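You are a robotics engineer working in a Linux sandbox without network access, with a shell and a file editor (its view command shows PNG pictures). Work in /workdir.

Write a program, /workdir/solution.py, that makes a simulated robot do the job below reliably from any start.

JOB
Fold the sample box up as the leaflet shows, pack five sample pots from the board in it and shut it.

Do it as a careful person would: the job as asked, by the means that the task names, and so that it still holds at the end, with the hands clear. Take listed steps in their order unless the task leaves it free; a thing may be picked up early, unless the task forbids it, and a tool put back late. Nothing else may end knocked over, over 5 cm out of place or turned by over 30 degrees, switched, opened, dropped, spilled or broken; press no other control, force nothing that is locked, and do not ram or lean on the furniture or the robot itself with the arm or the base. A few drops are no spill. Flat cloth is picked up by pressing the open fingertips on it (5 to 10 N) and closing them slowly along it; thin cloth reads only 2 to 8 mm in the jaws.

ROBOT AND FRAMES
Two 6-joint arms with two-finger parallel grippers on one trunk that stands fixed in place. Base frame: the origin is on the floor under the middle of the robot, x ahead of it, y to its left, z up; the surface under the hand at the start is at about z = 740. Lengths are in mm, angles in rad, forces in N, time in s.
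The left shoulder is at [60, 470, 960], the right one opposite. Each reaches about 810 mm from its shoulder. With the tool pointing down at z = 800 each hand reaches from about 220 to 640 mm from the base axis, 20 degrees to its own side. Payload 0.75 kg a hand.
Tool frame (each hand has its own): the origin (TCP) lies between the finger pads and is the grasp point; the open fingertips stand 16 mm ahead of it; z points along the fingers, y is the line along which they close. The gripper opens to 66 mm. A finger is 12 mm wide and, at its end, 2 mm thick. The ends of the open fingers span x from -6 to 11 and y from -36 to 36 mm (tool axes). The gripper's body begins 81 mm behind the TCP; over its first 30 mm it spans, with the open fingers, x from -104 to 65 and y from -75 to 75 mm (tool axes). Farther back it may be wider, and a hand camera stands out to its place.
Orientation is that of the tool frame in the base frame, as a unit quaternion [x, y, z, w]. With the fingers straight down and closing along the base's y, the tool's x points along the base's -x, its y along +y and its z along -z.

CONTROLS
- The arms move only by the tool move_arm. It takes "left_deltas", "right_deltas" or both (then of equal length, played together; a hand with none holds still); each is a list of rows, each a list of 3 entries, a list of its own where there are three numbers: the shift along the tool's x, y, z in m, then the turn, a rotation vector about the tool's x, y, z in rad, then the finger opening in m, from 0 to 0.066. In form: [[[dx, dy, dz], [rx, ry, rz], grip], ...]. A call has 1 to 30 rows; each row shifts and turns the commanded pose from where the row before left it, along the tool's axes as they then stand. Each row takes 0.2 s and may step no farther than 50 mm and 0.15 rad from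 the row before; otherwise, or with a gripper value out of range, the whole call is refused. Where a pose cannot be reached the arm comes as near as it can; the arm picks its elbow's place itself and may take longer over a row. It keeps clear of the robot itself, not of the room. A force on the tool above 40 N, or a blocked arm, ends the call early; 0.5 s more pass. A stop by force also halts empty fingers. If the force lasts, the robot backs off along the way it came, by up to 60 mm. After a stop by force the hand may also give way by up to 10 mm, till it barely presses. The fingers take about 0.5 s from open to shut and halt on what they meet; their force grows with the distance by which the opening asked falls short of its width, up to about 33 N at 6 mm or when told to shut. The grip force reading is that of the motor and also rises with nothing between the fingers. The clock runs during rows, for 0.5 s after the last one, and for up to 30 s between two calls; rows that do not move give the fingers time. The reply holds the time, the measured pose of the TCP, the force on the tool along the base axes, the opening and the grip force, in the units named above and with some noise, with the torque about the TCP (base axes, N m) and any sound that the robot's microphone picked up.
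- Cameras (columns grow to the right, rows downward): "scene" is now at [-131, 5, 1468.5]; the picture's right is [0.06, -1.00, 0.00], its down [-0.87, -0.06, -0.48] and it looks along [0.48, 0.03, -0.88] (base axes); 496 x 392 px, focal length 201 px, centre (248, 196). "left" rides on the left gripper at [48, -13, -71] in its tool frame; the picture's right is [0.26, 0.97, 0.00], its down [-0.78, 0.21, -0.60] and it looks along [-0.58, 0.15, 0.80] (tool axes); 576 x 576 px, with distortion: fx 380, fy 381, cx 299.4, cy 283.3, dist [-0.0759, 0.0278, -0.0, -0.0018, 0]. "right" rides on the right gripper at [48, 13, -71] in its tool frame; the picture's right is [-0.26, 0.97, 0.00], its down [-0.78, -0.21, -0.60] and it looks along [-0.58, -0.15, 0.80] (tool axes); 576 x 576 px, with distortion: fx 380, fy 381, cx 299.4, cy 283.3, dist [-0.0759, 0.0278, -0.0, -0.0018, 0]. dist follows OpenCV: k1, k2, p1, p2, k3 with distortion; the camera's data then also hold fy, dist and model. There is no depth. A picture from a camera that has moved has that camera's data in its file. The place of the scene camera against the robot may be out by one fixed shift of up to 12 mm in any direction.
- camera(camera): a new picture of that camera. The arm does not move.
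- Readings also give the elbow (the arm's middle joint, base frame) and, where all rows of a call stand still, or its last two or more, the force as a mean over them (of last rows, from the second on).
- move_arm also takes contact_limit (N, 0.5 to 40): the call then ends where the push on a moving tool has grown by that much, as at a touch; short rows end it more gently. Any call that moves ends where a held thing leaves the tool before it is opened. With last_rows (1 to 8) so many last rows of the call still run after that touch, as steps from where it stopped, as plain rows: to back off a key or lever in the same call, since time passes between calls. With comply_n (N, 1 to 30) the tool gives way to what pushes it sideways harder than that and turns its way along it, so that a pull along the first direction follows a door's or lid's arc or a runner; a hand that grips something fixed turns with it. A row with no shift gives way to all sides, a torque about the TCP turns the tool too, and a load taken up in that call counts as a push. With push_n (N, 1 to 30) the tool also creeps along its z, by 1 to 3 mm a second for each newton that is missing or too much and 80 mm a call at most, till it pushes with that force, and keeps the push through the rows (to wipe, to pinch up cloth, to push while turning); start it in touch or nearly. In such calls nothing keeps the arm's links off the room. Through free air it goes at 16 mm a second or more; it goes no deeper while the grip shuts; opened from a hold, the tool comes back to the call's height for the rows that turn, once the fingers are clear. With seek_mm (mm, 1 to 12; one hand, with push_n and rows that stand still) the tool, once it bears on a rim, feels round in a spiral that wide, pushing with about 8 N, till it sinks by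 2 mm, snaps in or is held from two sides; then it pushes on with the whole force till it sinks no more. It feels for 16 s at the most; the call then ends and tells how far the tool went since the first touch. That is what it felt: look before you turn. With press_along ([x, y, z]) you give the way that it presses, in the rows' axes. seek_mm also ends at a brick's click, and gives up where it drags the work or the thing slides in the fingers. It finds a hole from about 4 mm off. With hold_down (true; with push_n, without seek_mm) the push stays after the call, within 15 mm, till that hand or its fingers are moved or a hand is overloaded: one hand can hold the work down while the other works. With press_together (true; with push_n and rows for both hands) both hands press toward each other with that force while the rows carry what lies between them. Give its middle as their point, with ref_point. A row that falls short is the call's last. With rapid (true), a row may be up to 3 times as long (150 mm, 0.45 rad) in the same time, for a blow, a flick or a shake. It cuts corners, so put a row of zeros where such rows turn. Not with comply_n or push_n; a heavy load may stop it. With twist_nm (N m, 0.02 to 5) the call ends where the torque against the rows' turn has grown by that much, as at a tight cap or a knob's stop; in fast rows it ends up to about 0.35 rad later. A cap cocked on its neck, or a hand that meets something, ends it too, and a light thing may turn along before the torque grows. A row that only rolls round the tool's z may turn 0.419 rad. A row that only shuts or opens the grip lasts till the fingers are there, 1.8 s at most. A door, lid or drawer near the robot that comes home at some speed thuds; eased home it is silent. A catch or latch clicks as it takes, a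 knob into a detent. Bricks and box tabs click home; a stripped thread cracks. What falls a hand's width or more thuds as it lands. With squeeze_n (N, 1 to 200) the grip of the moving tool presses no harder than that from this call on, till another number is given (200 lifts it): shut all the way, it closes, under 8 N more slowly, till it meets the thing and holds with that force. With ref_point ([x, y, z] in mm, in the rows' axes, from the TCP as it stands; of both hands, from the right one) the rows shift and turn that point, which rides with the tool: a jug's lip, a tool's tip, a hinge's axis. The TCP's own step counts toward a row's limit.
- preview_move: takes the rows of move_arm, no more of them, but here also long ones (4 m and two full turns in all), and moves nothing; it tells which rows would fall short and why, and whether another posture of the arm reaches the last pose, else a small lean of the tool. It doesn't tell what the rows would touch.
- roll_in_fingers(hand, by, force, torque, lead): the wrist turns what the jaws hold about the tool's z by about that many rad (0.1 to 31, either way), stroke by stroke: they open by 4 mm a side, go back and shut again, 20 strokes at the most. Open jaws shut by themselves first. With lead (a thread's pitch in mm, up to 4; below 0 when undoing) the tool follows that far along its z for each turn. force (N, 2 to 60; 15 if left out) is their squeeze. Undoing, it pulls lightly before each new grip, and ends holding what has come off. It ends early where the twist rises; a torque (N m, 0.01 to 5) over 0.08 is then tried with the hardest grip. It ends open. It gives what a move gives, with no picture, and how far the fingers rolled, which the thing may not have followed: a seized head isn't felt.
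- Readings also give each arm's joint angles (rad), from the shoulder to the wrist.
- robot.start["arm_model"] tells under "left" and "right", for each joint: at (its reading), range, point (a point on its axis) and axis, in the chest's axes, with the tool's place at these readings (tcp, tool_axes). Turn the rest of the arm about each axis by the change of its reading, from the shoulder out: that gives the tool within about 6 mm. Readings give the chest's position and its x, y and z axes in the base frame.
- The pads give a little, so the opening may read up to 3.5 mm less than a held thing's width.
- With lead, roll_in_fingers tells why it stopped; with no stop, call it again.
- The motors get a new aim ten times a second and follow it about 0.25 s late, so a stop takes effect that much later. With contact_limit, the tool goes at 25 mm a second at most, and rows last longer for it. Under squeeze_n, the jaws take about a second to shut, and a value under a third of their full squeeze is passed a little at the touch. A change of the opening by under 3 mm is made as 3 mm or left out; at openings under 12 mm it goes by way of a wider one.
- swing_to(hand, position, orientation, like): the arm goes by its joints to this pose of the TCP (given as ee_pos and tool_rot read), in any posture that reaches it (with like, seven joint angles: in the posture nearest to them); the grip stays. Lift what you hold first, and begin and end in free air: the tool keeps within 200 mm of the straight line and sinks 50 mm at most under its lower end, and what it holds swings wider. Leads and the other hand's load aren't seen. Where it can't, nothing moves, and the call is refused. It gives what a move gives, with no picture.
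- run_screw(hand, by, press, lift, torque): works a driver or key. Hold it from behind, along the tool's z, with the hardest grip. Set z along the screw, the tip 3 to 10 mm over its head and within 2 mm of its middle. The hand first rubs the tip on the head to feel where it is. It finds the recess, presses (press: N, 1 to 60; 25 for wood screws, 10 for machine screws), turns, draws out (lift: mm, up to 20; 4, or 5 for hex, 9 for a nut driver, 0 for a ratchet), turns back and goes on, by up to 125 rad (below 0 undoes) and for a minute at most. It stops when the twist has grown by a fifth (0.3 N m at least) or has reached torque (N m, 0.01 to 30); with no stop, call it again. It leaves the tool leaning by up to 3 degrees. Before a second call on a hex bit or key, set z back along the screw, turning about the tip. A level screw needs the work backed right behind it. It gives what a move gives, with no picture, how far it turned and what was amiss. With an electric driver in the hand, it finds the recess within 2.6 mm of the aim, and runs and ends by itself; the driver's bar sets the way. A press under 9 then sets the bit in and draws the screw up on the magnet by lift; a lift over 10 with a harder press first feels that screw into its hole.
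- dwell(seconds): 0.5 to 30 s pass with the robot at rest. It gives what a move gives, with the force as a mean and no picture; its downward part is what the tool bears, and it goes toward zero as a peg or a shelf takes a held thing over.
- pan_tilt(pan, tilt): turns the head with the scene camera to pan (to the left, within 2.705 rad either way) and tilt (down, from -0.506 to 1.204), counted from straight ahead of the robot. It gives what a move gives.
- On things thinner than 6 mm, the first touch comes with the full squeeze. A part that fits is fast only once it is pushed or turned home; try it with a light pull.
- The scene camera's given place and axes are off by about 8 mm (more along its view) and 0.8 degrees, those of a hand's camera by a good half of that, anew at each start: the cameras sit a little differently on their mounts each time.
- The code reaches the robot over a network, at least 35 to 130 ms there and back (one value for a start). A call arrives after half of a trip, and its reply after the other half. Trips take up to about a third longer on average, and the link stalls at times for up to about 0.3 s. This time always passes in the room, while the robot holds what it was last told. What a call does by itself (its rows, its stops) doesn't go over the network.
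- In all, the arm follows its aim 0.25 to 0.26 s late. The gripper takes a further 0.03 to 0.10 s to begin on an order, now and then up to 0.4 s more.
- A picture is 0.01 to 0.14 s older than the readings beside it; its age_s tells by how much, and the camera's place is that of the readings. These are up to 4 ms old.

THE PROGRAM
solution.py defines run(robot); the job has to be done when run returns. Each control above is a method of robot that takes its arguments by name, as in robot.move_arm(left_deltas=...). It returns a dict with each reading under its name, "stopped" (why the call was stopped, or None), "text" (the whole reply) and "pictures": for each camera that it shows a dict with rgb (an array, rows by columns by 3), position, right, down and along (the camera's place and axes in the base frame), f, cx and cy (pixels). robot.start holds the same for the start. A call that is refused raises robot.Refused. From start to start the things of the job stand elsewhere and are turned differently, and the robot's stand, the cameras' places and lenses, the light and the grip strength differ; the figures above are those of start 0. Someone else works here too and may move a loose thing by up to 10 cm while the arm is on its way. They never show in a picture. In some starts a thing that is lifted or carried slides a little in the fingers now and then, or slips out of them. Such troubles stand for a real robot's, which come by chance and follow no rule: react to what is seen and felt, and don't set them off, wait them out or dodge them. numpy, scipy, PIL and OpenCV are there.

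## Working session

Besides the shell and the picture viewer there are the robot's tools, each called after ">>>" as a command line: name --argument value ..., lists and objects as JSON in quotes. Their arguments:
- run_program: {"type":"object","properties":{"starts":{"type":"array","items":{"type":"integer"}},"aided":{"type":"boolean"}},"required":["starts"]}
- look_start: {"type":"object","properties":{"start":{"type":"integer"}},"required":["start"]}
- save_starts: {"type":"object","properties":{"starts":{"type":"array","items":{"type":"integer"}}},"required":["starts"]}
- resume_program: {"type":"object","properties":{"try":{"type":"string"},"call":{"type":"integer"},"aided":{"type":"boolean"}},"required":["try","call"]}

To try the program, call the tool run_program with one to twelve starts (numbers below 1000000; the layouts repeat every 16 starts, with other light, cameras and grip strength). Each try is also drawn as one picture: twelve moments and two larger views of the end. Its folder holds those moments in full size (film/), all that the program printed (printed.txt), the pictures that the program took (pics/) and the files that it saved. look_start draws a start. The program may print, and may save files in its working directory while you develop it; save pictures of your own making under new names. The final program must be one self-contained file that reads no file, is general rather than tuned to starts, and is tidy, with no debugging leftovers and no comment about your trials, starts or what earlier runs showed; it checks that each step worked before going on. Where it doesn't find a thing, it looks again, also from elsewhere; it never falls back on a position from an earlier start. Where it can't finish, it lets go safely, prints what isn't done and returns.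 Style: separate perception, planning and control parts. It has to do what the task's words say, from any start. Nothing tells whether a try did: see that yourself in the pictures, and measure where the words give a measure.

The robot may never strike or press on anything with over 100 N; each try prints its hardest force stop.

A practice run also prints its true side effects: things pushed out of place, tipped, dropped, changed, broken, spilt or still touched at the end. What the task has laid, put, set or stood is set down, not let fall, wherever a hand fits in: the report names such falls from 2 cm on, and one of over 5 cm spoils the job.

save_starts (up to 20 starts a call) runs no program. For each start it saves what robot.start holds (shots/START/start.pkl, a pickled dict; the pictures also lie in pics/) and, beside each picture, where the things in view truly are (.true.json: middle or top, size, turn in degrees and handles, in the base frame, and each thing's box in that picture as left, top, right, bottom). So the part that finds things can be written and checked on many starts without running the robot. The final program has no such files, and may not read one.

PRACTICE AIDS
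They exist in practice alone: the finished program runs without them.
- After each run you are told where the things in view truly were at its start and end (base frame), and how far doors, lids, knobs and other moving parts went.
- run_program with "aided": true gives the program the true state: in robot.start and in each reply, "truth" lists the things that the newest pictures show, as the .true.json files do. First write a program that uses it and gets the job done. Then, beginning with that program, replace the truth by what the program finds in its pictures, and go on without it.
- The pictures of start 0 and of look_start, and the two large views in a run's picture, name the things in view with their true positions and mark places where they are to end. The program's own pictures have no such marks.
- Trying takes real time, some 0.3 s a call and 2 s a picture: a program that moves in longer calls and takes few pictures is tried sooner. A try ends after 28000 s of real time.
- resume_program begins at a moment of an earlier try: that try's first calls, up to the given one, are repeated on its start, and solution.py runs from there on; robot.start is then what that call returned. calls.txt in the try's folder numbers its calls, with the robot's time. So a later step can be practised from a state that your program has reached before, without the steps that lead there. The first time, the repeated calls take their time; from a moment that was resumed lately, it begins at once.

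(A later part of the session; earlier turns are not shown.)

```bash
cd /workdir; sed -n 1,400p src/c_plan.py
```

```text
# ======================================================================================================================
# Planning: room for the arms
# ======================================================================================================================

WRIST_REACH, BODY_MARGIN, HAND_MARGIN, FINGER_MARGIN, AMPLE = 597.0, 8.0, 14.0, 2.0, 20.0


@dataclass
class World:
    """All that is known of the table: places of box, board and leaflet, feet of loose pots, spots of packed ones."""
    box: Box
    board: np.ndarray
    leaflet: np.ndarray
    pots: list
    packed: list = field(default_factory=list)

    def fixtures(self):
        leaflet = [] if self.leaflet is None else leaflet_solids(self.leaflet)
        return [PLINTH, board_solid(self.board), *leaflet, *map(pot_solid, self.pots)]

    def contents(self):
        return [pot_solid(self.box.frame.out([x, y, CARD])) for x, y in self.packed]

    def foot(self, x, y):
        """The point on which a pot would stand here: in the box, on the board or on the table."""
        point = np.array([x, y, TABLE_Z])
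        return point + Z * (CARD if self.in_box(point) else 2 * BOARD_HALF[2] * (board_solid(self.board).distance(point + Z) < 0))

    def in_box(self, point):
        return bool((np.abs(self.box.frame.into(point)[:2]) < PANELS['base'].outline.max(0)).all())

    def without(self, pot):
        return replace(self, pots=[other for other in self.pots if np.linalg.norm(other - pot) > POT_RADIUS])

    def bent(self, angles):
        return replace(self, box=self.box.bent(angles))

    def at(self, place):
        return replace(self, box=self.box.at(place))


def joint_room(hand, joints):
    """For each posture, how far it is from the ends of the arm's range, in mm at the hand."""
    ends = np.minimum(joints - JOINT_RANGE[:, 0], JOINT_RANGE[:, 1] - joints).min(-1)
    upper = np.linalg.norm(UPPER_ARM)
    bend = joints[..., 2] - np.arctan2(UPPER_ARM[0], UPPER_ARM[2])
    stretch = np.sqrt(upper ** 2 + FOREARM ** 2 + 2 * upper * FOREARM * np.cos(bend))
    return np.minimum(200 * (ends - 0.09), WRIST_REACH - stretch)


def ball_room(balls, world, touching=(), leading=()):
    """For each posture, the mm that hand and forearm have to spare, but for panels that the fingers touch or lead along."""
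    clear = np.where(ON_FINGER, np.inf, balls[..., 2] - TABLE_Z - CARD)
    for solid in world.fixtures() + world.contents():
        clear = np.minimum(clear, solid.distance(balls))
    for name, solid in world.box.raised_solids().items():
        if name not in leading:
            clear = np.minimum(clear, np.where(ON_FINGER & (name in touching), np.inf, solid.distance(balls)))
    clear = clear - BALL_RADII
    return np.where(ON_FINGER, 3 * (clear - FINGER_MARGIN), clear - BODY_MARGIN).min(-1)


def room_between(balls, others):
    """For each posture of one arm, the mm to spare from all the postures of the other."""
    gaps = cdist(balls.reshape(-1, 3), others.reshape(-1, 3)) - np.tile(BALL_RADII, others[..., 0, 0].size)
    return (gaps.min(-1).reshape(balls.shape[:-1]) - BALL_RADII).min(-1) - HAND_MARGIN


def park_joints(hand):
    waist = 40.0 if hand == 'left' else 0.0
    return solve_arm(hand, SHOULDER[hand] + vectors(200 * cosd(waist), 200 * sind(waist), 80), hand_rot(waist + 90))


def plan_travel(hand, start, goal, gap, world, others, laden=False):
    """Joint angles along a free way between two postures, lifting the arm as far as needed."""
    def spare(joints):
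        arm = Arm(hand, joints)
        balls = arm.balls(gap)
        rooms = [ball_room(balls, world), room_between(balls, others)]
        if laden:
            solids = [TABLE, *world.fixtures(), *world.box.solids().values()]
            rooms += [solid.distance(arm.tcp + arm.rot @ PADS) - 1.5 * POT_RADIUS for solid in solids]
        return np.min(rooms, axis=0)

    def lifted(joints, by):
        return joints - by * np.eye(6)[1]

    needed, park = min(6.0, spare(np.array([start, goal])).min() - 1), park_joints(hand)
    lifts = sorted(itertools.product((0, 0.12, 0.25, 0.4, 0.6), repeat=2), key=sum)
    routes = [[lifted(start, a), lifted(goal, b)] for a, b in lifts]
    routes += [[lifted(start, a), np.r_[start[0], park[1:3], start[3:]], np.r_[goal[0], park[1:3], goal[3:]], lifted(goal, b)]
               for a, b in lifts]
    for route in routes:
        if spare(polyline([start, *route, goal], 0.06)).min() >= needed:
            return polyline([start, *route, goal], 0.17)[1:]
    raise Trouble(f'there is no free way for the {hand} arm')


def leaning(hand, points, lean, roll):
    """Fingers down, the wrist leaning toward the arm's shoulder."""
    x, y, _ = np.moveaxis(SHOULDER[hand] - points, -1, 0)
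    return hand_rot(np.degrees(np.arctan2(y, x)), lean) @ turn(2, roll)


def plan_view(hand, seat, points, distance, world, others, near, taken=()):
    """A posture in which the hand's camera sees most of these points, from another side than in the views already taken."""
    target = points.mean(0)
    lean, roll, factor = grid(np.arange(-30, 46, 7.5), np.arange(-180, 180, 15.0), [0.8, 1.0, 1.25]).T
    rots = leaning(hand, target, lean, roll)
    along = rots @ seat.rot[:, 2]
    tcps = target - along * (distance * factor)[:, None] - rots @ seat.origin
    joints = solve_arm(hand, tcps, rots)
    rays = unit((points - tcps[:, None]) @ rots - seat.origin)
    fingers = hand_balls(FULL_GAP)[BALL_SIDES != 0] - seat.origin
    hidden = ((fingers ** 2).sum(-1) - (rays @ fingers.T) ** 2 < (HAND_BALLS[BALL_SIDES != 0, 3] + 3) ** 2).any(-1)
    seen = ~hidden & (np.abs(rays @ seat.rot[:, :2]).max(-1) < 0.7 * rays @ seat.rot[:, 2])
    merit = (80 * seen.mean(-1) - 60 * np.hypot(along[:, 0], along[:, 1]) ** 2 - 50 * np.abs(factor - 1)
             - 4 * np.abs(joints - near).max(-1))
    for view in taken:
        merit += 25 * np.minimum(np.linalg.norm(rots[:, :, 0] - view.carrier().rot[:, 0], axis=-1), 1.4)
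    reachable = np.flatnonzero(joint_room(hand, joints) > 5)
    balls = Arm(hand, joints[reachable]).balls(FULL_GAP)
    free = reachable[(ball_room(balls, world) > 12) & (room_between(balls, others) > 10)
                     & (balls[..., 2].min(-1) > TABLE_Z + 70)]
    return joints[free[np.argmax(merit[free])]] if len(free) else None


# ======================================================================================================================
# Planning: the strokes of each step, in the frame of the box
# ======================================================================================================================

@dataclass(eq=False)
class Way:
    """One way to do a step: named strokes, the panels that the fingers touch, and the panel angles passed through."""
    strokes: dict
    touching: tuple = ()
    stages: tuple = ({},)
    held_on: tuple = ()
    cost: float = 0.0
    frame: Frame = field(default_factory=lambda: Frame.flat(0, 0, 0))
    leading: tuple = ()
    partners: tuple = ()

    def __post_init__(self):
        self.outline = sum((s[np.unique(np.linspace(0, len(s) - 1, 4).astype(int))] for s in self.strokes.values()),
                           next(iter(self.strokes.values()))[0]).placed(self.frame)


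@dataclass
class Plan:
    """A way and the hand that takes it; for the other hand, a pose that holds the box down or a plan of its own."""
    way: Way
    hand: str
    merit: float
    hold: Stroke = None
    partner: 'Plan' = None


def on_flap(radius, angle, inward=0.0):
    """In the frame of a crease, a point of its flap."""
    return vectors(-radius * cosd(angle) + inward * sind(angle), 0, CARD / 2 + radius * sind(angle) + inward * cosd(angle))


def seating(flip, lean, beyond=6.0, behind=4.0):
    """One finger comes down beyond a flap's edge, and the hand tilts till the other one stands behind the crease."""
    outer = vectors(behind - FULL_GAP + 1, 0, 0)
    return {'descend': Stroke.of_tip(outer + np.r_[vectors(-beyond, 0, [75, 45, 22, 12, 7]), ramp([-beyond, 0, 7], 7 * Z, 4)],
                                     hand_rot(0, -5, lean, flip), FULL_GAP, -flip),
            'seat': Stroke.of_tip(outer, hand_rot(0, SEAT_TILTS, lean, flip), FULL_GAP, -flip, force=-14 * Z)}


def pumping(length, starts, flip, lean, behind=4.0):
    """The outer finger takes the flap by its edge, and the hand rocks on the inner one to lift it.

    The flap keeps a part of each lift, so that the next one, from the next of these angles, takes it higher."""
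    push, strokes = -20 * Z, {}
    for number, start in enumerate(starts):
        anchor = vectors(2 if number else behind, 0, CARD)
        to_edge = on_flap(length, start + np.r_[np.linspace(0, 2.1, 8), 2.8, 4, ramp(4, PUMP, 4)], -CARD / 2) - anchor
        slopes = np.degrees(np.arctan2(to_edge[:, 2], -to_edge[:, 0]))
        tilts = slopes - slopes[0] + LEVEL_TILT + start / 20
        gaps = np.linalg.norm(to_edge, axis=1) * cosd(slopes - tilts)
        closing = np.r_[FULL_GAP, ramp(FULL_GAP, gaps[0], 5), [gaps[0]] * 3]
        rots, opening = hand_rot(0, tilts, lean, flip), np.minimum(gaps[-1] + 3 + 5 * np.arange(9), FULL_GAP)
        strokes[f'pinch {number}'] = Stroke.of_tip(anchor, rots[0], closing, flip,
                                                   np.where(closing > gaps[0], closing, gaps[0] - OVERCLOSE), push)
        strokes[f'rock {number}'] = Stroke.of_tip(anchor, rots[1:], gaps[1:], flip, gaps[1:] - OVERCLOSE, push)
        ease = Stroke.of_tip(anchor, hand_rot(0, np.linspace(tilts[-1], 2, 9), lean, flip), opening, flip)
        strokes[f'ease {number}'] = (strokes[f'rock {number}'][[-1, -1]] + ease).pushing(LIGHT_PUSH)
    return strokes


def forking(length, flip, lean):
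    """From the end of the prising, the fingers go round the lifted flap and shut on it."""
    tilt, gap, lifted, radius = -30.0, 34.0, 19.0, length - 16
    upward, across = vectors(sind(tilt), 0, cosd(tilt)), vectors(cosd(tilt), 0, -sind(tilt))
    beside = on_flap(length, lifted, -CARD / 2) - 3 * across
    under = beside - upward * (beside[2] - 3) / upward[2]
    share = np.linspace(0, 1, 9)[1:]
    fork = Stroke.of_tip(np.linspace(vectors(4 - FULL_GAP, 0, 9), under, 9)[1:], hand_rot(0, 4 + (tilt - 4) * share, lean, flip),
                         FULL_GAP + (gap - FULL_GAP) * share ** 2, -flip)
    gaps = np.maximum(gap * (1 - 1.2 * share), 0)
    shut = Stroke.of_tip(np.linspace(under + across * gap / 2, on_flap(radius, 90 + tilt), 9)[1:],
                         hand_rot(0, tilt, lean, flip), gaps)
    return {'fork': fork, 'shut': shut + shut[[-1, -1]]}, radius


def swinging(radius, start, end, flip, lean, gap=0.0):
    angles = ramp(start, end, 6)
    return Stroke.of_tip(on_flap(radius, angles), hand_rot(0, angles - 90, lean, flip), gap)


def creasing(start, behind, points, overclose, flip, lean):
    """With a standing flap between the fingers, one goes down behind it and the other presses it over by these points."""
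    anchor, push = vectors(behind, 0, CARD), -18 * Z
    over = Stroke.of_tip(anchor + 10 * Z, hand_rot(0, 3, lean, flip), FULL_GAP, flip)
    to_flap = np.r_[vectors([-64], 0, [3]), points - anchor]
    gaps = np.linalg.norm(to_flap, axis=1)
    crease = Stroke.of_tip(anchor, hand_rot(0, np.degrees(np.arctan2(to_flap[:, 2], -to_flap[:, 0])), lean, flip), gaps, flip,
                           gaps - overclose, push)
    part = Stroke.of_tip(np.linspace(start, anchor + 10 * Z, 7)[1:], hand_rot(0, np.linspace(-15, 3, 7)[1:], lean, flip),
                         np.minimum(np.linspace(0, 80, 7)[1:], FULL_GAP), flip)
    return {'part': part, 'anchor': over.shifted(-10 * Z), 'crease': crease,
            'leave': replace(crease, grip=gaps + 4)[np.r_[-1, len(gaps) - 1:0:-2]].pushing(LIGHT_PUSH) + over + over.onward(70 * Z, 20)}


LEVEL_TILT, SEAT_TILTS = -np.degrees(np.arcsin(CARD / FULL_GAP)), np.arange(-5, 1.1, 0.5)
PUMP, OVERCLOSE, SWING, EAR_PEAK, LIGHT_PUSH = 43.0, 11.0, 128.0, 147.0, -10 * Z
FLAP_PEAKS = {'left side': 158.0, 'right side': 158.0, 'left lid wing': 172.0,
              'right lid wing': 172.0, 'lid flap': 116.0}
HEM_TILT = 40.0
LEANS = (0, -12, 12, -24, 24)


def rest_angle(peak):
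    """Where a crease springs back to."""
    return 0.65 * (peak - 11)


@functools.cache
def flap_ways(name):
    """Ways to fold a flap while its parent lies flat."""
    panel, peak, ways = PANELS[name], FLAP_PEAKS[name], []
    angles, swing = ramp(70, peak, 8), min(peak, SWING)
    points = np.r_[vectors([-14], 0, [17]), on_flap(np.linspace(24, 30, len(angles)), angles, -CARD / 2)]
    for along, flip, lean in itertools.product((0, -22, 22), (1, -1), LEANS):
        fork, radius = forking(panel.length, flip, lean)
        strokes = {**seating(flip, lean), **pumping(panel.length, (0, 17), flip, lean), **fork,
                   'fold': swinging(radius, 60, swing, flip, lean), 'return': swinging(radius, swing, rest_angle(swing), flip, lean)}
        if peak > swing:
            strokes.update(creasing(on_flap(radius, rest_angle(swing)), 46, points, 0, flip, lean))
        else:
            opened = strokes['return'][[-1] * 3].opened(34)
            strokes['leave'] = opened + opened.onward(-60 * opened.rot[0, :, 2], 20)
        ways.append(Way(strokes, (name,), ({name: 60}, {name: swing}), (), abs(along) / 8 + abs(lean) / 3,
                        panel.frame @ Frame.flat(0, along, 0)))
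    return tuple(ways)


def hemming(flip, lean):
    """The fingers close in on the narrow wall top and take it along as the hand tilts, a little farther each time."""
    def anchored(tilts, gaps, grips, newtons):
        return Stroke.of_tip(vectors(3, 0, CARD), hand_rot(0, tilts, lean, flip), gaps, flip, grips, -newtons * Z)

    gaps, opening = np.r_[ramp(38, 7, 4), 7, 7, 7], np.linspace(12, 24, 9)
    above = anchored(-6, 24, 24, 0).shifted(8 * Z)
    return {'close': anchored(1, gaps, np.where(gaps > 7, gaps, 0), 18), 'first hem': anchored(ramp(1, 30, 3), 7, 0, 16),
            'first ease': anchored(np.linspace(30, -6, 9), opening - 3, opening, 10),
            'shut': anchored(-6, [20, 16, 12, 8, 8, 8, 8], [20, 16, 12, 0, 0, 0, 0], 16),
            'hem': anchored(ramp(-6, HEM_TILT, 3), 7, 0, 16),
            'ease': anchored(np.linspace(HEM_TILT, -6, 9), opening - 3, opening, 10),
            'leave': above + above.opened(40).shifted(5 * X).onward(70 * Z, 20)}


@functools.cache
def hem_ways():
    """Ways to crease the wall top and the inner wall while the front wall lies flat."""
    ways, flap, behind = [], ('wall top', 'inner wall'), 7.0
    length = sum(PANELS[name].length for name in flap)
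    for along, flip, lean in itertools.product((0, -15, 15), (1, -1), LEANS[:3]):
        strokes = {**seating(flip, lean, behind=behind), **pumping(length, (0, 10, 18, 24, 28, 31, 33, 35), flip, lean, behind), **hemming(flip, lean)}
        ways.append(Way(strokes, flap, ({'wall top': 60}, {'wall top': 130}), (), abs(along) / 8 + abs(lean) / 3,
                        PANELS['wall top'].frame @ Frame.flat(0, along, 0)))
    return tuple(ways)


@functools.cache
def ear_ways(name):
    """One finger stands inside the ear, and the other comes round it from outside and takes the ear along.

    The first sweep keeps the finger flat on the ear, so that it cannot push the side wall over and jam the ear."""
    ear, side = PANELS[name], PANELS[PANELS[name].parent]
    outward, onward = -side.frame.rot[:, 0], -ear.frame.rot[:, 0]
    corner, push = vectors(side.crease[0], ear.crease[1], CARD), -16 * Z

    def beside_ear(radius, angle, clear):
        radius, angle, clear = (np.reshape(value, (-1, 1)) for value in (radius, angle, clear))
        return (corner + radius * (cosd(angle) * onward - sind(angle) * outward)
                + clear * (sind(angle) * onward + cosd(angle) * outward))

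    def sweeping(radius, start, end, least, flip):
        angles = np.r_[[start] * 3, ramp(start, end, 7)]
        anchor = beside_ear(radius, end, -CARD / 2)[0]
        outer = beside_ear(np.maximum(radius * cosd(end - angles), least), angles, np.r_[28, 20, 13, np.linspace(7, 0, len(angles) - 3)])
        x, y, _ = (anchor - outer).T
        gaps = np.minimum(np.hypot(x, y), FULL_GAP)
        return Stroke.of_tip(anchor, hand_rot(np.degrees(np.arctan2(y, x)), np.interp(gaps, [5, 40], [0, 4]), 0, flip), gaps, flip)

    ways = []
    for flip in (1, -1):
        sweeps = [sweeping(*sweep, flip) for sweep in EAR_SWEEPS]
        strokes = {'descend': sweeps[0][[0] * 3].shifted(vectors(0, 0, [75, 45, 15]))}
        for number, (sweep, onward_sweep) in enumerate(zip(sweeps, sweeps[1:] + [None])):
            back = sweep[[-1, -1, -2, -3, -4, -5, -6, -8, -10, 1, 0, 0]].pushing(LIGHT_PUSH)
            if onward_sweep:
                above = Stroke.of_tip(np.linspace(sweep.tip[0], onward_sweep.tip[0], 5) + 10 * Z, Slerp([0, 4], Rotation.from_matrix(
                    [sweep.rot[0], onward_sweep.rot[0]]))(range(5)).as_matrix(), FULL_GAP, flip)
            else:
                above = back.onward(70 * Z, 18).pushing(0)
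            strokes.update({f'anchor {number}': sweep[0], f'return {number}': back + above,
                            f'sweep {number}': (sweep + replace(sweep[[-1] * 2], grip=np.zeros(2))).pushing(push)})
        ways.append(Way(strokes, (name, ear.parent), tuple({name: angle} for angle in (0, 60, EAR_PEAK))))
    return tuple(ways)


EAR_SWEEPS = ((47, 0, 56, 26), (40, 26, 110, 30), (50, 58, EAR_PEAK, 30))
FRONT = ('front wall', 'wall top', 'inner wall', 'left front ear', 'right front ear')
SIDES = ('left side', 'right side')
LID = ('back wall', 'lid', 'left lid wing', 'right lid wing', 'lid flap')
ROLLED = dict.fromkeys(FRONT + SIDES, 90.0)
RIDGE = 53.5


def rolling(flip, lean):
    """The outer finger stands the front wall up, the inner one takes the inner wall down, and both squeeze it home."""
    angles = np.r_[14, 22, ramp(22, 90, 6)]
    tilts = np.interp(angles, [20, 60], [2, 20])
    ridge = on_flap(RIDGE, angles, -CARD / 2)
    outer = ridge - np.interp(angles, [14, 90], [8, 14])[:, None] * vectors(sind(tilts), 0, cosd(tilts))
    stand = Stroke.of_tip(outer, hand_rot(0, tilts, lean, flip), FULL_GAP, -flip, force=np.outer(angles / 90, 5 * X))
    tilts = ramp(20, -30, 6)
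    rear = Stroke.of_tip(vectors(-CARD / 2 - 14 * sind(np.maximum(tilts, 0)), 0, np.linspace(43, 45, len(tilts))),
                         hand_rot(0, tilts, lean, flip), FULL_GAP, -flip, force=3 * X)

    def outside(heights, tilts, gaps, grips, inward, down):
        return Stroke.of_tip(vectors(-CARD / 2, 0, heights), hand_rot(0, tilts, lean, flip), gaps, -flip, grips,
                             vectors(inward, 0, np.negative(down)))

    gaps, tilts, heights, down = polyline([(FULL_GAP, -30, 45, 0), (35, -30, 45, 0), (35, -3, 44, 4), (36, 2, 30, 5), (36, 2, 9, 3)], 4).T
    closing = np.r_[ramp(36, 10, 2), 10, 10, 10]
    opened = outside(12, [4, 2, 0], 34, 34, 0, 0)
    return {'stand': stand, 'rear': rear, 'roll': outside(heights, tilts, gaps, gaps, 3, down),
            'squeeze': outside(9, np.interp(closing, [10, 26], [-1, 2]), closing, np.minimum(closing, 2 * closing - 26), 3, 3),
            'shear': outside(9, np.r_[ramp(-2, 7, 1.5), 7, 7], 10, 0, 3, 6),
            'regrip': outside(9, [6, 3, 0, -3, -3, -3, -3, -3], [14] * 4 + [10] * 4, [14] * 4 + [0] * 4, 0, 0),
            'leave': opened + opened.onward(70 * Z, 20)}


@functools.cache
def front_ways():
    """Ways to lift the front wall by the ridge that the folded inner wall makes, and to roll it over the ears."""
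    ways = []
    for along, flip, lean in itertools.product((0, -15, 15), (1, -1), LEANS[:3]):
        strokes = {**seating(flip, lean, 14), **pumping(RIDGE - 3, (0, 17), flip, lean), **rolling(flip, lean)}
        ways.append(Way(strokes, FRONT, ({}, {'front wall': 35}, ROLLED), LID[:-1], abs(along) / 8 + abs(lean) / 3,
                        PANELS['front wall'].frame @ Frame.flat(0, along, 0)))
    return tuple(ways)


@functools.cache
def wall_ways(name, angle=80.0):
    """Ways to take hold of a side wall that stands at about this angle, and to leave it upright."""
    ways = []
    for along, flip, lean in itertools.product((0, -30, 30), (1, -1), (0, -20, 20)):
        descend = Stroke.of_tip(on_flap(30, angle) + vectors(0, 0, [60, 35, 15, 0]), hand_rot(0, angle - 90, lean, flip), 40)
        upright = swinging(30, angle, 90 if angle == 90 else 97, flip, lean)
        opened = upright[[-1] * 3].opened(34)
        strokes = {'descend': descend, 'hold': descend[[-1] * 4].opened(0),
                   'leave': upright + upright[[-1] * 3] + opened + opened.onward(60 * Z, 20)}
        ways.append(Way(strokes, (name,), cost=abs(along) / 8 + abs(lean) / 3, frame=PANELS[name].frame @ Frame.flat(0, along, 0)))
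    return tuple(ways)


def grip_ways(box):
    """Ways to take the box by a wall that stands, or to drag the flat blank with a fingertip."""
    angle = 90.0 if box.angles['front wall'] > 50 else 80.0
    ways = [way for name in SIDES if box.angles[name] > 50 for way in wall_ways(name, angle)]
    for heading, y in itertools.product(range(0, 360, 45), (30, 60)) if not ways else ():
        descend = Stroke.of_tip(vectors(0, y, CARD + np.array([70, 40, 20, 10])), hand_rot(heading))
        ways.append(Way({'descend': descend, 'hold': descend[-1].shifted(-10 * Z), 'leave': descend[::-1]}))
    return ways


def on_lid(wall, lid):
    """The frame that takes points of the flat lid to where they are at these angles of back wall and lid."""
    return PANELS['back wall'].folded(wall) @ PANELS['lid'].folded(lid)
```

```bash
cd /workdir; sed -n 400,802p src/c_plan.py
```

```text
@functools.cache
def back_ways():
    """Ways to raise the back wall by a wing of the lid, which swivels between the fingertips."""
    def holding(side, flip, angles, leans):
        pivots = [on_lid(min(angle, 90), max(angle - 90, 0)).out([side * PANELS['lid'].outline[0, 0], 210, 30]) for angle in angles]
        return Stroke.of_pads(np.array(pivots), hand_rot(180, 0, leans, flip))

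    ways, angles = [], np.r_[0, ramp(0, 102, 4)]
    for side, flip, leans in itertools.product((1, -1), (1, -1), ((0, 40), (20, 46), (-20, 40))):
        rise = holding(side, flip, angles, np.interp(angles, angles[[0, -1]], leans))
        sink = rise[::-1][:int((angles > BACK_REST).sum())]
        opened = sink[[-1] * 3].opened(34)
        strokes = {'descend': rise[[0] * 4].opened(40).shifted(np.outer([-70, -45, -20, 0], rise.rot[0, :, 2])),
                   'hold': rise[[0] * 4], 'rise': rise[1:], 'sink': sink,
                   'leave': opened + opened.onward(-60 * opened.rot[0, :, 2], 20)}
        ways.append(Way(strokes, (), ({}, {'back wall': 45}, {'back wall': 90, 'lid': 12}), FRONT[:3], abs(leans[0]) / 10, leading=LID))
    return tuple(ways)


def lid_top(slope, along):
    """A point on the outside of the lid, so far from its hinge, while the back wall stands."""
    return vectors(0, 74 - along * cosd(slope) + CARD / 2 * sind(slope), 50.7 + along * sind(slope) + CARD / 2 * cosd(slope))


@functools.cache
def tuck_ways():
    """Ways for the hand in front: it keeps the box from sliding, then takes the lid by its edge and tucks the flap in."""
    ways = []
    for (tilt, gap, inmost), flip, lean in itertools.product(((-25, 35, 104), (-15, 40, 97)), (1, -1), (0, -15, 15, -28, 28)):
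        def fork(points, tilts=tilt):
            return Stroke.of_tip(points, hand_rot(90, tilts, lean, flip), gap, flip)

        edge = inmost + 26
        around = polyline([(0, -84, 38), (0, -102, 60), (0, -100, 125), lid_top(32, edge) + 20 * Z, lid_top(32, edge)], 12)
        pressed = fork(lid_top(np.array([7, 5, 3, 1, 0, -1, -2]), 128))
        strokes = {'descend': fork(polyline([(0, -92, 110), (0, -86, 38), (0, -77, 36)], 15), -38),
                   'take': fork(around, np.interp(range(len(around)), [3, 9], [-38, tilt])) + fork(lid_top(ramp(32, 25, 2), edge)),
                   'push': fork(lid_top(np.linspace(25, 21, 9), np.linspace(edge, inmost, 9))),
                   'tuck': fork(lid_top(ramp(21, 13, 2), inmost + np.array([0, 0, 1, 2]))),
                   'slip': fork(lid_top(np.linspace(12.5, 9, 6), np.linspace(inmost + 6, 128, 6))),
                   'press': pressed, 'leave': pressed.onward(20 * Z, 4) + pressed.shifted(20 * Z).onward(60 * Z, 20)}
        ways.append(Way(strokes, FRONT, ({'back wall': 90, 'lid': 65},), cost=abs(lean) / 5, leading=LID))
    return tuple(ways)


@functools.cache
def lid_ways():
    """Ways for the hand behind: one finger sweeps back wall and lid over, and the other ends as a stop behind the wall."""
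    ways, walls, slopes = [], ramp(40, 90, 5), ramp(90, 32, 4)
    rising = np.r_[vectors(0, [235, 225, 210], [100, 102, 105]), vectors(0, 74 + 170 * cosd(walls), CARD / 2 + 170 * sind(walls))]
    points = np.r_[rising, lid_top(slopes, np.interp(slopes, [32, 60, 90], [56, 110, 121]))]
    tilts = np.r_[np.full(len(rising), 20), np.interp(slopes, [32, 60], [36, 20])]
    gaps = np.r_[np.linspace(20, FULL_GAP, len(rising)), np.full(len(slopes), FULL_GAP)]
    behind = vectors(0, [79, 76, 74, 73.5], 40)
    _, across, up = (lid_top(32, 54) - behind).T
    for flip, lean in itertools.product((1, -1), (0, -15, 15, -28, 28)):
        sweep = Stroke.of_tip(points, hand_rot(90, tilts, lean, flip), gaps, -flip)
        stop = Stroke.of_tip(behind, hand_rot(90, np.degrees(np.arctan2(up, -across)), lean, flip), np.hypot(across, up), flip)
        strokes = {'descend': sweep[[0] * 5].shifted(vectors(0, 0, np.linspace(100, 0, 5))), 'sweep': sweep + stop,
                   'leave': stop.onward(12 * Y, 4) + stop.shifted(12 * Y).onward(70 * Z, 18)}
        ways.append(Way(strokes, (), ({}, {'back wall': 90}, SHUT), cost=abs(lean) / 5, leading=LID, partners=tuck_ways()))
    return tuple(ways)


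SHUT = dict.fromkeys(LID, 90.0)
BACK_REST = 50.0
HOLD_SPOTS = {'back wall': grid([-80, 0, 80], [105], [CARD]), 'lid': grid([-80, 0, 80], [150, 195, 240], [CARD]),
              'left lid wing': grid([-116], [175, 220], [CARD]), 'right lid wing': grid([116], [175, 220], [CARD]),
              'wall top': grid([-80, -40, 0, 40, 80], [-70.5], [52.4])}


def hold_spots(way):
    return np.concatenate([spots for name, spots in HOLD_SPOTS.items() if name in way.held_on])


def plan_hold(hand, world, way, others):
    """The best pose in which a hand can press the box on the table while the other hand takes its way."""
    spots = hold_spots(way)
    spot, lean, roll = grid(np.arange(len(spots)), [0, 15, 30, 42], [0, 45, 90, 135, 180, -135, -90, -45]).T
    points = world.box.frame.out(spots[spot.astype(int)])
    poses = Stroke.of_tip(points, leaning(hand, points, lean, roll))
    joints = solve_arm(hand, poses.tcp, poses.rot)
    spare, cost = joint_room(hand, joints), lean / 8 + np.linalg.norm(spots, axis=1)[spot.astype(int)] / 40 + np.abs(joints[:, 5])
    for stage in (*way.stages, None):
        left = np.flatnonzero(spare >= 0)
        if not len(left):
            return None, -np.inf
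        balls = Arm(hand, joints[left]).balls(0.0)
        spare[left] = np.minimum(spare[left], room_between(balls, others) if stage is None else ball_room(balls, world.bent(stage), way.held_on))
    best = np.argmax(np.where(spare >= 0, np.minimum(spare, AMPLE) - cost, -np.inf))
    return (poses[int(best)], spare[best]) if spare[best] >= 0 else (None, -np.inf)


def rim_room(world, stages):
    """The mm that the box has to spare from the other things while it passes through these stages."""
    rim = np.concatenate([world.box.bent(stage).rim(25) for stage in stages])
    rim = rim[rim[:, 2] > TABLE_Z + 2 * CARD]
    return min(solid.distance(rim).min() for solid in world.fixtures()) - BODY_MARGIN if len(rim) else np.inf


def partner_room(plan, world, others):
    """The mm that the hand with this plan has to spare, from the other arm as well."""
    if plan is None:
        return -np.inf
    path = plan.way.outline.placed(world.box.frame)
    balls = Arm(plan.hand, solve_arm(plan.hand, path.tcp, path.rot)).balls(path.gap)
    return min(plan.merit + plan.way.cost, room_between(balls, others).min() + HAND_MARGIN / 2)


def choose(ways, world, enough=np.inf, hands=HANDS):
    """The best plan that these ways offer where the box now is, or the first with enough room; None if there is none."""
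    ranked, box_room = [], rim_room(world, ways[0].stages)
    for way, hand in itertools.product(ways, hands) if box_room >= 0 else ():
        path = way.outline.placed(world.box.frame)
        joints = solve_arm(hand, path.tcp, path.rot)
        spare = min(joint_room(hand, joints).min(), box_room, AMPLE, *-3 * TABLE.distance(path.tip[path.tip[:, 2] < TABLE_Z + 5]))
        if spare >= 0 and np.abs(np.diff(joints, axis=0)).max() < np.pi:
            ranked.append((spare - way.cost, spare, way, hand, joints))
    best, partners = None, {}
    for merit, spare, way, hand, joints in sorted(ranked, key=lambda entry: -entry[0]):
        if best and (best.merit >= merit or best.merit + best.way.cost >= enough):
            break
        balls, hold = Arm(hand, joints).balls(way.outline.gap), None
        spare = min(spare, *(ball_room(balls, world.bent(stage), way.touching, way.leading).min() for stage in way.stages))
        if way.held_on and spare >= 0:
            hold, hold_room = plan_hold(OTHER[hand], world, way, balls)
            spare = min(spare, hold_room)
        if way.partners and spare >= 0:
            if hand not in partners:
                partners[hand] = choose(way.partners, world, enough, [OTHER[hand]])
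            spare = min(spare, partner_room(partners[hand], world, Arm(hand, joints[-5]).balls(FULL_GAP)))
        if spare >= 0 and (not best or spare - way.cost > best.merit):
            best = Plan(way, hand, spare - way.cost, hold, partners.get(hand))
    return best


# ======================================================================================================================
# Planning: where the box has to stand for a step, and how it gets there
# ======================================================================================================================

MAP_CORNER, MAP_CELL, MAP_SIZE = np.array([-150.0, -700.0]), 5.0, np.array([250, 350])
YAW_TO_MM, PASSING_ROOM, GOOD_ROOM, HOLDER_REACH = 3.0, 14.0, 8.0, 700.0
REACH_RADII, REACH_YAWS = np.arange(100, 900, 20.0), np.arange(-180, 181, 7.5)


def thinned(points, spacing):
    """One low and one high point, at most, of each square of this size."""
    return points[np.unique(np.c_[np.round(points[:, :2] / spacing), points[:, 2] > 20], axis=0, return_index=True)[1]]


class Floor:
    """Where on the table the box has room in its present shape, and the shortest ways to there."""

    def __init__(self, world, may_turn):
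        cells = MAP_CORNER + MAP_CELL * grid(*map(np.arange, MAP_SIZE))
        layers = [np.min([solid.distance(vectors(*cells.T, TABLE_Z + height)) for solid in world.fixtures()], axis=0)
                  for height in (2, 40)]
        self.map = np.reshape(layers, (2, *MAP_SIZE))
        self.rim = thinned(world.box.frame.into(world.box.rim(20)), 14)
        here, self.step = world.box.place, 15.0 if may_turn else 6.0
        axes = [now + self.step * np.arange(min(0, np.ceil((low - now) / self.step)), max(0, (high - now) // self.step) + 1)
                for now, (low, high) in zip(here, [(280, 660), (-150, 600)])]
        axes.append(here[2] + np.arange(0, 360 if may_turn else 1, self.step / YAW_TO_MM))
        self.places = grid(*axes)
        self.start = int(np.argmin(np.linalg.norm(self.places - here, axis=1)))
        self.room, overhang = self.survey(self.rim, self.places)
        self.lengths, self.before = dijkstra(self.link(list(map(len, axes)), overhang), directed=False, indices=self.start,
                                             return_predecessors=True)

    def work_room(self, box, way, places):
        """For each place, a guess at the room that the raised panels and the hand leave in a step."""
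        rim = box.frame.into(np.concatenate([box.bent(stage).rim(25) for stage in way.stages]))
        wrists = way.outline.tcp - 90 * way.outline.rot[..., 2]
        return np.minimum(self.survey(thinned(rim[rim[:, 2] > 20], 20), places)[0] - BODY_MARGIN,
                          self.survey(thinned(wrists, 30), places)[0] - 35)

    def survey(self, rim, places):
        """For each place, the mm between points of the box and the other things, and how far they overhang the table."""
        rooms, overhangs = [], []
        for some in np.array_split(places, len(places) // 4000 + 1):
            points = rim[:, :2] @ np.swapaxes(turn(2, some[:, 2])[:, :2, :2], 1, 2) + some[:, None, :2]
            cells = np.clip(np.round((points - MAP_CORNER) / MAP_CELL).astype(int), 0, MAP_SIZE - 1)
            rooms.append(self.map[(rim[:, 2] > 20).astype(int), cells[..., 0], cells[..., 1]].min(-1, initial=99))
            overhangs.append((np.abs(points - TABLE.frame.origin[:2]) - TABLE.half[:2]).max((1, 2), initial=0))
        return np.concatenate(rooms), np.concatenate(overhangs)

    def link(self, shape, overhang):
        toll = 1 + np.maximum(PASSING_ROOM - self.room, 0) / 2 + np.maximum(30 - self.room, 0) / 30 + overhang / 100
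        free, nodes = self.room >= min(self.room[self.start] - 2, 1), np.arange(len(toll)).reshape(shape)
        pairs = [(nodes[1:], nodes[:-1], 1), (nodes[:, 1:], nodes[:, :-1], 1), (nodes[1:, 1:], nodes[:-1, :-1], 1.4),
                 (nodes[1:, :-1], nodes[:-1, 1:], 1.4), (nodes, np.roll(nodes, 1, axis=2), 1)]
        one, other, length = (np.concatenate([np.broadcast_to(pair[i], pair[0].shape).ravel() for pair in pairs]) for i in range(3))
        kept = free[one] & free[other]
        return coo_matrix(((self.step * length * (toll[one] + toll[other]) / 2)[kept], (one[kept], other[kept])), (len(toll),) * 2)

    def path_to(self, node):
        """Places from where the box is to one of the places, in as few straight legs as leave it the room."""
        nodes = [node]
        while nodes[0] != self.start:
            nodes.insert(0, self.before[nodes[0]])
        corners, scale = self.places[nodes], np.array([1, 1, YAW_TO_MM])
        corners[:, 2] = np.unwrap(corners[:, 2], period=360)
        path, first = [corners[:1]], 0
        while first < len(nodes) - 1:
            for last in range(len(nodes) - 1, first, -1):
                leg = ramp(corners[first] * scale, corners[last] * scale, 12) / scale
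                if self.survey(self.rim, leg)[0].min() >= min(self.room[nodes[first:last + 1]].min(), PASSING_ROOM) - 1:
                    break
            path.append(leg)
            first = last
        return np.concatenate(path)


@functools.cache
def reach_table(ways):
    """The room that an arm has in the best of these ways, by distance and yaw of the box as seen from its shoulder."""
    places = grid(SHOULDER['left'][0] + REACH_RADII, SHOULDER['left'][1:2], REACH_YAWS)
    rots, origins = turn(2, places[:, 2:]), vectors(places[:, :1], places[:, 1:2], TABLE_Z)
    best = np.full(len(places), -40.0)
    for way in sorted(ways, key=lambda way: way.cost):
        marks, chosen = np.c_[way.outline.tcp, 200 * way.outline.rot.reshape(-1, 9)], [0]
        for _ in range(6):
            chosen.append(np.argmax(cdist(marks, marks[chosen]).min(-1)))
        poses, open_ = way.outline[sorted(chosen)], best < AMPLE - way.cost
        joints = solve_arm('left', rotate(rots[open_], poses.tcp) + origins[open_], rots[open_] @ poses.rot)
        spare = np.where(np.ptp(joints[..., 3:], axis=1).max(-1) < 3.6, joint_room('left', joints).min(-1), -40)
        best[open_] = np.maximum(best[open_], np.minimum(spare, 2 * AMPLE) - way.cost)
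    return best.reshape(len(REACH_RADII), -1)


def reach_at(ways, places, hands=HANDS):
    """A quick guess at the merit of the best plan for each of many places of the box."""
    best = np.full(len(places), -np.inf)
    for hand in hands:
        x, y = (places[:, :2] - SHOULDER[hand][:2]).T
        at = [(np.hypot(x, y) - REACH_RADII[0]) / np.diff(REACH_RADII)[0],
              (wrap(places[:, 2] - np.degrees(np.arctan2(y, x))) - REACH_YAWS[0]) / np.diff(REACH_YAWS)[0]]
        merit = map_coordinates(reach_table(ways), at, order=1, mode='nearest')
        if ways[0].held_on:
            spots = hold_spots(ways[0])[:, :2] @ np.swapaxes(turn(2, places[:, 2])[:, :2, :2], 1, 2) + places[:, None, :2]
            merit = np.minimum(merit, HOLDER_REACH - np.linalg.norm(spots - SHOULDER[OTHER[hand]][:2], axis=-1).min(-1))
        if ways[0].partners:
            merit = np.minimum(merit, reach_at(ways[0].partners, places, [OTHER[hand]]))
        best = np.maximum(best, merit)
    return best


def plan_station(world, agenda, tries=60):
    """A path to the place from which most of the coming steps can be done. The agenda lists groups of steps in order."""
    def worth(merits):
        total, onward, merits = 0.0, True, iter(merits)
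        for group in agenda:
            group = np.array([next(merits) for _ in group])
            total = total + onward * (np.clip(group / GOOD_ROOM, 0, 1) * (1 + np.clip(group, 0, AMPLE) / 100)).sum(0)
            onward = onward & (group >= GOOD_ROOM).all(0)
        return total

    floor, steps = Floor(world, bool(world.box.raised_solids())), sum(agenda, [])
    nodes = np.flatnonzero(np.isfinite(floor.lengths))
    places, tolls = floor.places[nodes], floor.lengths[nodes] / 1500 + np.maximum(1 - floor.room[nodes] / PASSING_ROOM, 0)
    guesses, stages = [], itertools.accumulate((step.result for step in steps), Box.bent, initial=world.box)
    for step, box in zip(steps, stages):
        guesses.append(np.minimum(reach_at(step.ways, places), floor.work_room(box, step.ways[0], places)))
    guesses = np.array(guesses)
    hopes, best, best_worth = np.where(worth(guesses) > 0, worth(guesses) - tolls, -np.inf), None, -np.inf
    for attempt in range(tries):
        at = np.argmax(hopes)
        if hopes[at] <= best_worth + attempt / tries:
            break
        merits, there = np.full(len(steps), -1.0), world.at(places[at])
        for number, step in enumerate(steps):
            hoped = np.r_[merits[:number], guesses[number:, at]]
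            if worth(hoped) > worth(np.r_[merits[:number], -1, hoped[number + 1:]]):
                plan = choose(step.ways, there, AMPLE - 5)
                merits[number] = max(plan.merit, 0.5) if plan else -1
            there = there.bent(step.result)
        if worth(merits) > 0 and worth(merits) - tolls[at] > best_worth:
            best, best_worth = nodes[at], worth(merits) - tolls[at]
        apart = np.hypot(np.linalg.norm(places[:, :2] - places[at, :2], axis=1), YAW_TO_MM * wrap(places[:, 2] - places[at, 2]))
        hopes -= (hopes[at] - worth(merits) + tolls[at]) * np.exp(-(apart / 70) ** 2)
        hopes[apart < 25] = -np.inf
    return None if best is None else floor.path_to(best)


def plan_slide(world, path):
    """The hold with which the box can be moved farthest along a path, and the part of the path that it allows."""
    best = (1, np.inf, None)
    for way, hand in itertools.product(grip_ways(world.box), HANDS):
        held = way.strokes['hold'][-1].placed(way.frame)
        rots = turn(2, path[:, 2])
        joints = solve_arm(hand, rotate(rots, held.tcp) + vectors(*path[:, :2].T, TABLE_Z), rots @ held.rot)
        spare = np.where(np.abs(np.diff(joints, axis=0, prepend=joints[:1])).max(-1) < 0.6, joint_room(hand, joints), -1)
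        if spare[:2].min() >= 0:
            spare = np.minimum(spare, ball_room(Arm(hand, joints).balls(34.0), world.at((5000, 0, 0))))
        count = int(np.argmax(np.r_[spare, -1] < 0))
        merit = min(*spare[:count], AMPLE, AMPLE) - way.cost
        if (count, merit) > best[:2] and all(choose([way], world.at(path[i]), hands=[hand]) for i in (0, count - 1)):
            best = (count, merit, Plan(way, hand, merit))
    return best[2], path[:best[0]]


@dataclass
class Step:
    """A step of the folding: its name and kind, its panel, and the angles at which it leaves the panels."""
    name: str
    kind: str
    panel: str
    result: dict

    @property
    def ways(self):
        return {'flap': flap_ways, 'ear': ear_ways, 'wall': wall_ways, 'hem': lambda panel: hem_ways(), 'front': lambda panel: front_ways(),
                'back': lambda panel: back_ways(), 'lid': lambda panel: lid_ways()}[self.kind](self.panel)


def flap_step(name, angle):
    return Step(name, 'flap', name, {name: angle})


FOLDING = [[flap_step(name, 86.0) for name in SIDES],
           [Step(name, 'ear', name, {name: 85.0, PANELS[name].parent: 77.0}) for name in PANELS if 'ear' in name],
           [Step('wall top', 'hem', 'wall top', {'wall top': 62.0, 'inner wall': 30.0})],
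           [Step(f'{name} upright', 'wall', name, {name: 85.0}) for name in SIDES],
           [Step('front wall', 'front', 'front wall', ROLLED)],
           [flap_step('left lid wing', 98.0), flap_step('right lid wing', 98.0), flap_step('lid flap', 66.0)],
           [Step('back wall', 'back', 'back wall', {'back wall': BACK_REST, 'lid': 3.0})],
           [Step('lid', 'lid', 'lid', SHUT)]]


# ======================================================================================================================
# Planning: the pots
# ======================================================================================================================

POT_SPOTS = np.array([(-52, 27), (52, 27), (0, 0), (-52, -27), (52, -27)], float)
GRIP_HEADINGS, GRIP_LEANS = np.arange(-180, 180, 15.0), np.array([0.0, -12, 12, -24, 24, -34, 34])
GRIP_HEIGHT, HOVER, RELEASE_GAP = 18.0, 80.0, 49.0


@dataclass
class Carry:
    """A hand, the feet of a pot before and after it is carried, and the poses of the hand as seen from each."""
    hand: str
    start: np.ndarray
    goal: np.ndarray
    pick: Stroke
    place: Stroke
    merit: float


def pot_grips(gap):
    headings, leans = grid(GRIP_HEADINGS, GRIP_LEANS).T
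    return Stroke.of_pads(GRIP_HEIGHT * Z, hand_rot(headings, 0, leans), gap)


def rate_grips(hand, foot, gap, world):
    """The merit of each grip on a pot that stands here, by heading and lean."""
    grips = pot_grips(gap).shifted(foot)
    joints = solve_arm(hand, grips.tcp + np.linspace(0, HOVER, 3)[:, None, None] * Z, grips.rot)
    spare = np.where(np.ptp(joints, axis=0).max(-1) < 1, joint_room(hand, joints).min(0), -1)
    reached = spare >= 0
    if reached.any():
        spare[reached] = np.minimum(spare[reached], ball_room(Arm(hand, joints[:, reached]).balls(gap), world).min(0))
    merit = np.where(spare >= 0, np.minimum(spare, AMPLE) - np.abs(joints[0, :, 5]), -np.inf)
    return merit.reshape(len(GRIP_HEADINGS), -1) - np.abs(GRIP_LEANS) / 4


def plan_carry(hand, world, start, goal):
    """The pot keeps upright if the hand leans alike at both ends."""
    world = world.without(start)
    picks, places = rate_grips(hand, start, FULL_GAP, world), rate_grips(hand, goal, RELEASE_GAP, world)
    merits = np.minimum(picks.max(0), places.max(0))
    lean = int(np.argmax(merits))
    pick, place = (int(np.argmax(rated[:, lean])) * len(GRIP_LEANS) + lean for rated in (picks, places))
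    return Carry(hand, start, goal, pot_grips(FULL_GAP)[pick], pot_grips(RELEASE_GAP)[place], merits[lean])


def plan_packing(world):
    """The next carry: of a pot into the box, or else to a free place where the arm nearer to the box can take it over."""
    def distance(hand, point):
        return np.linalg.norm(point[:2] - SHOULDER[hand][:2])

    free = [world.box.frame.out([*spot, CARD]) for spot in POT_SPOTS
            if all(np.linalg.norm(spot - taken) > 2 * POT_RADIUS + 3 for taken in world.packed)]
    near, far = sorted(HANDS, key=lambda hand: distance(hand, world.box.frame.origin))
    pots, fallback = sorted(world.pots, key=lambda pot: distance(near, pot)), []
    for hand, pot in itertools.product((near, far), pots):
        for goal in sorted(free, key=lambda goal: -distance(OTHER[hand], goal)):
            fallback.append(plan_carry(hand, world, pot, goal))
            if fallback[-1].merit >= GOOD_ROOM:
                return fallback[-1]
    solids = [*world.fixtures()[2:], *world.box.solids().values()]
    stops = [world.foot(x, y) for x, y in grid(np.arange(270, 600, 25.0), np.arange(-200, 250, 25.0))]
    stops = [stop for stop in stops if min(solid.distance(stop + 10 * Z) for solid in solids) > 2.6 * POT_RADIUS
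             and np.ptp([world.foot(*stop[:2] + 1.3 * POT_RADIUS * way)[2] for way in grid((-1, 1), (-1, 1))]) == 0]
    for stop in sorted(stops, key=lambda stop: max(distance(hand, stop) for hand in HANDS))[:12] if pots else ():
        onward = max((plan_carry(near, world, stop, goal).merit for goal in free), default=-np.inf)
        relay = plan_carry(far, world, pots[0], stop)
        fallback.append(replace(relay, merit=min(relay.merit, onward)))
        if fallback[-1].merit >= GOOD_ROOM:
            break
    best = max(fallback, key=lambda carry: carry.merit, default=None)
    return best if best and np.isfinite(best.merit) else None
```

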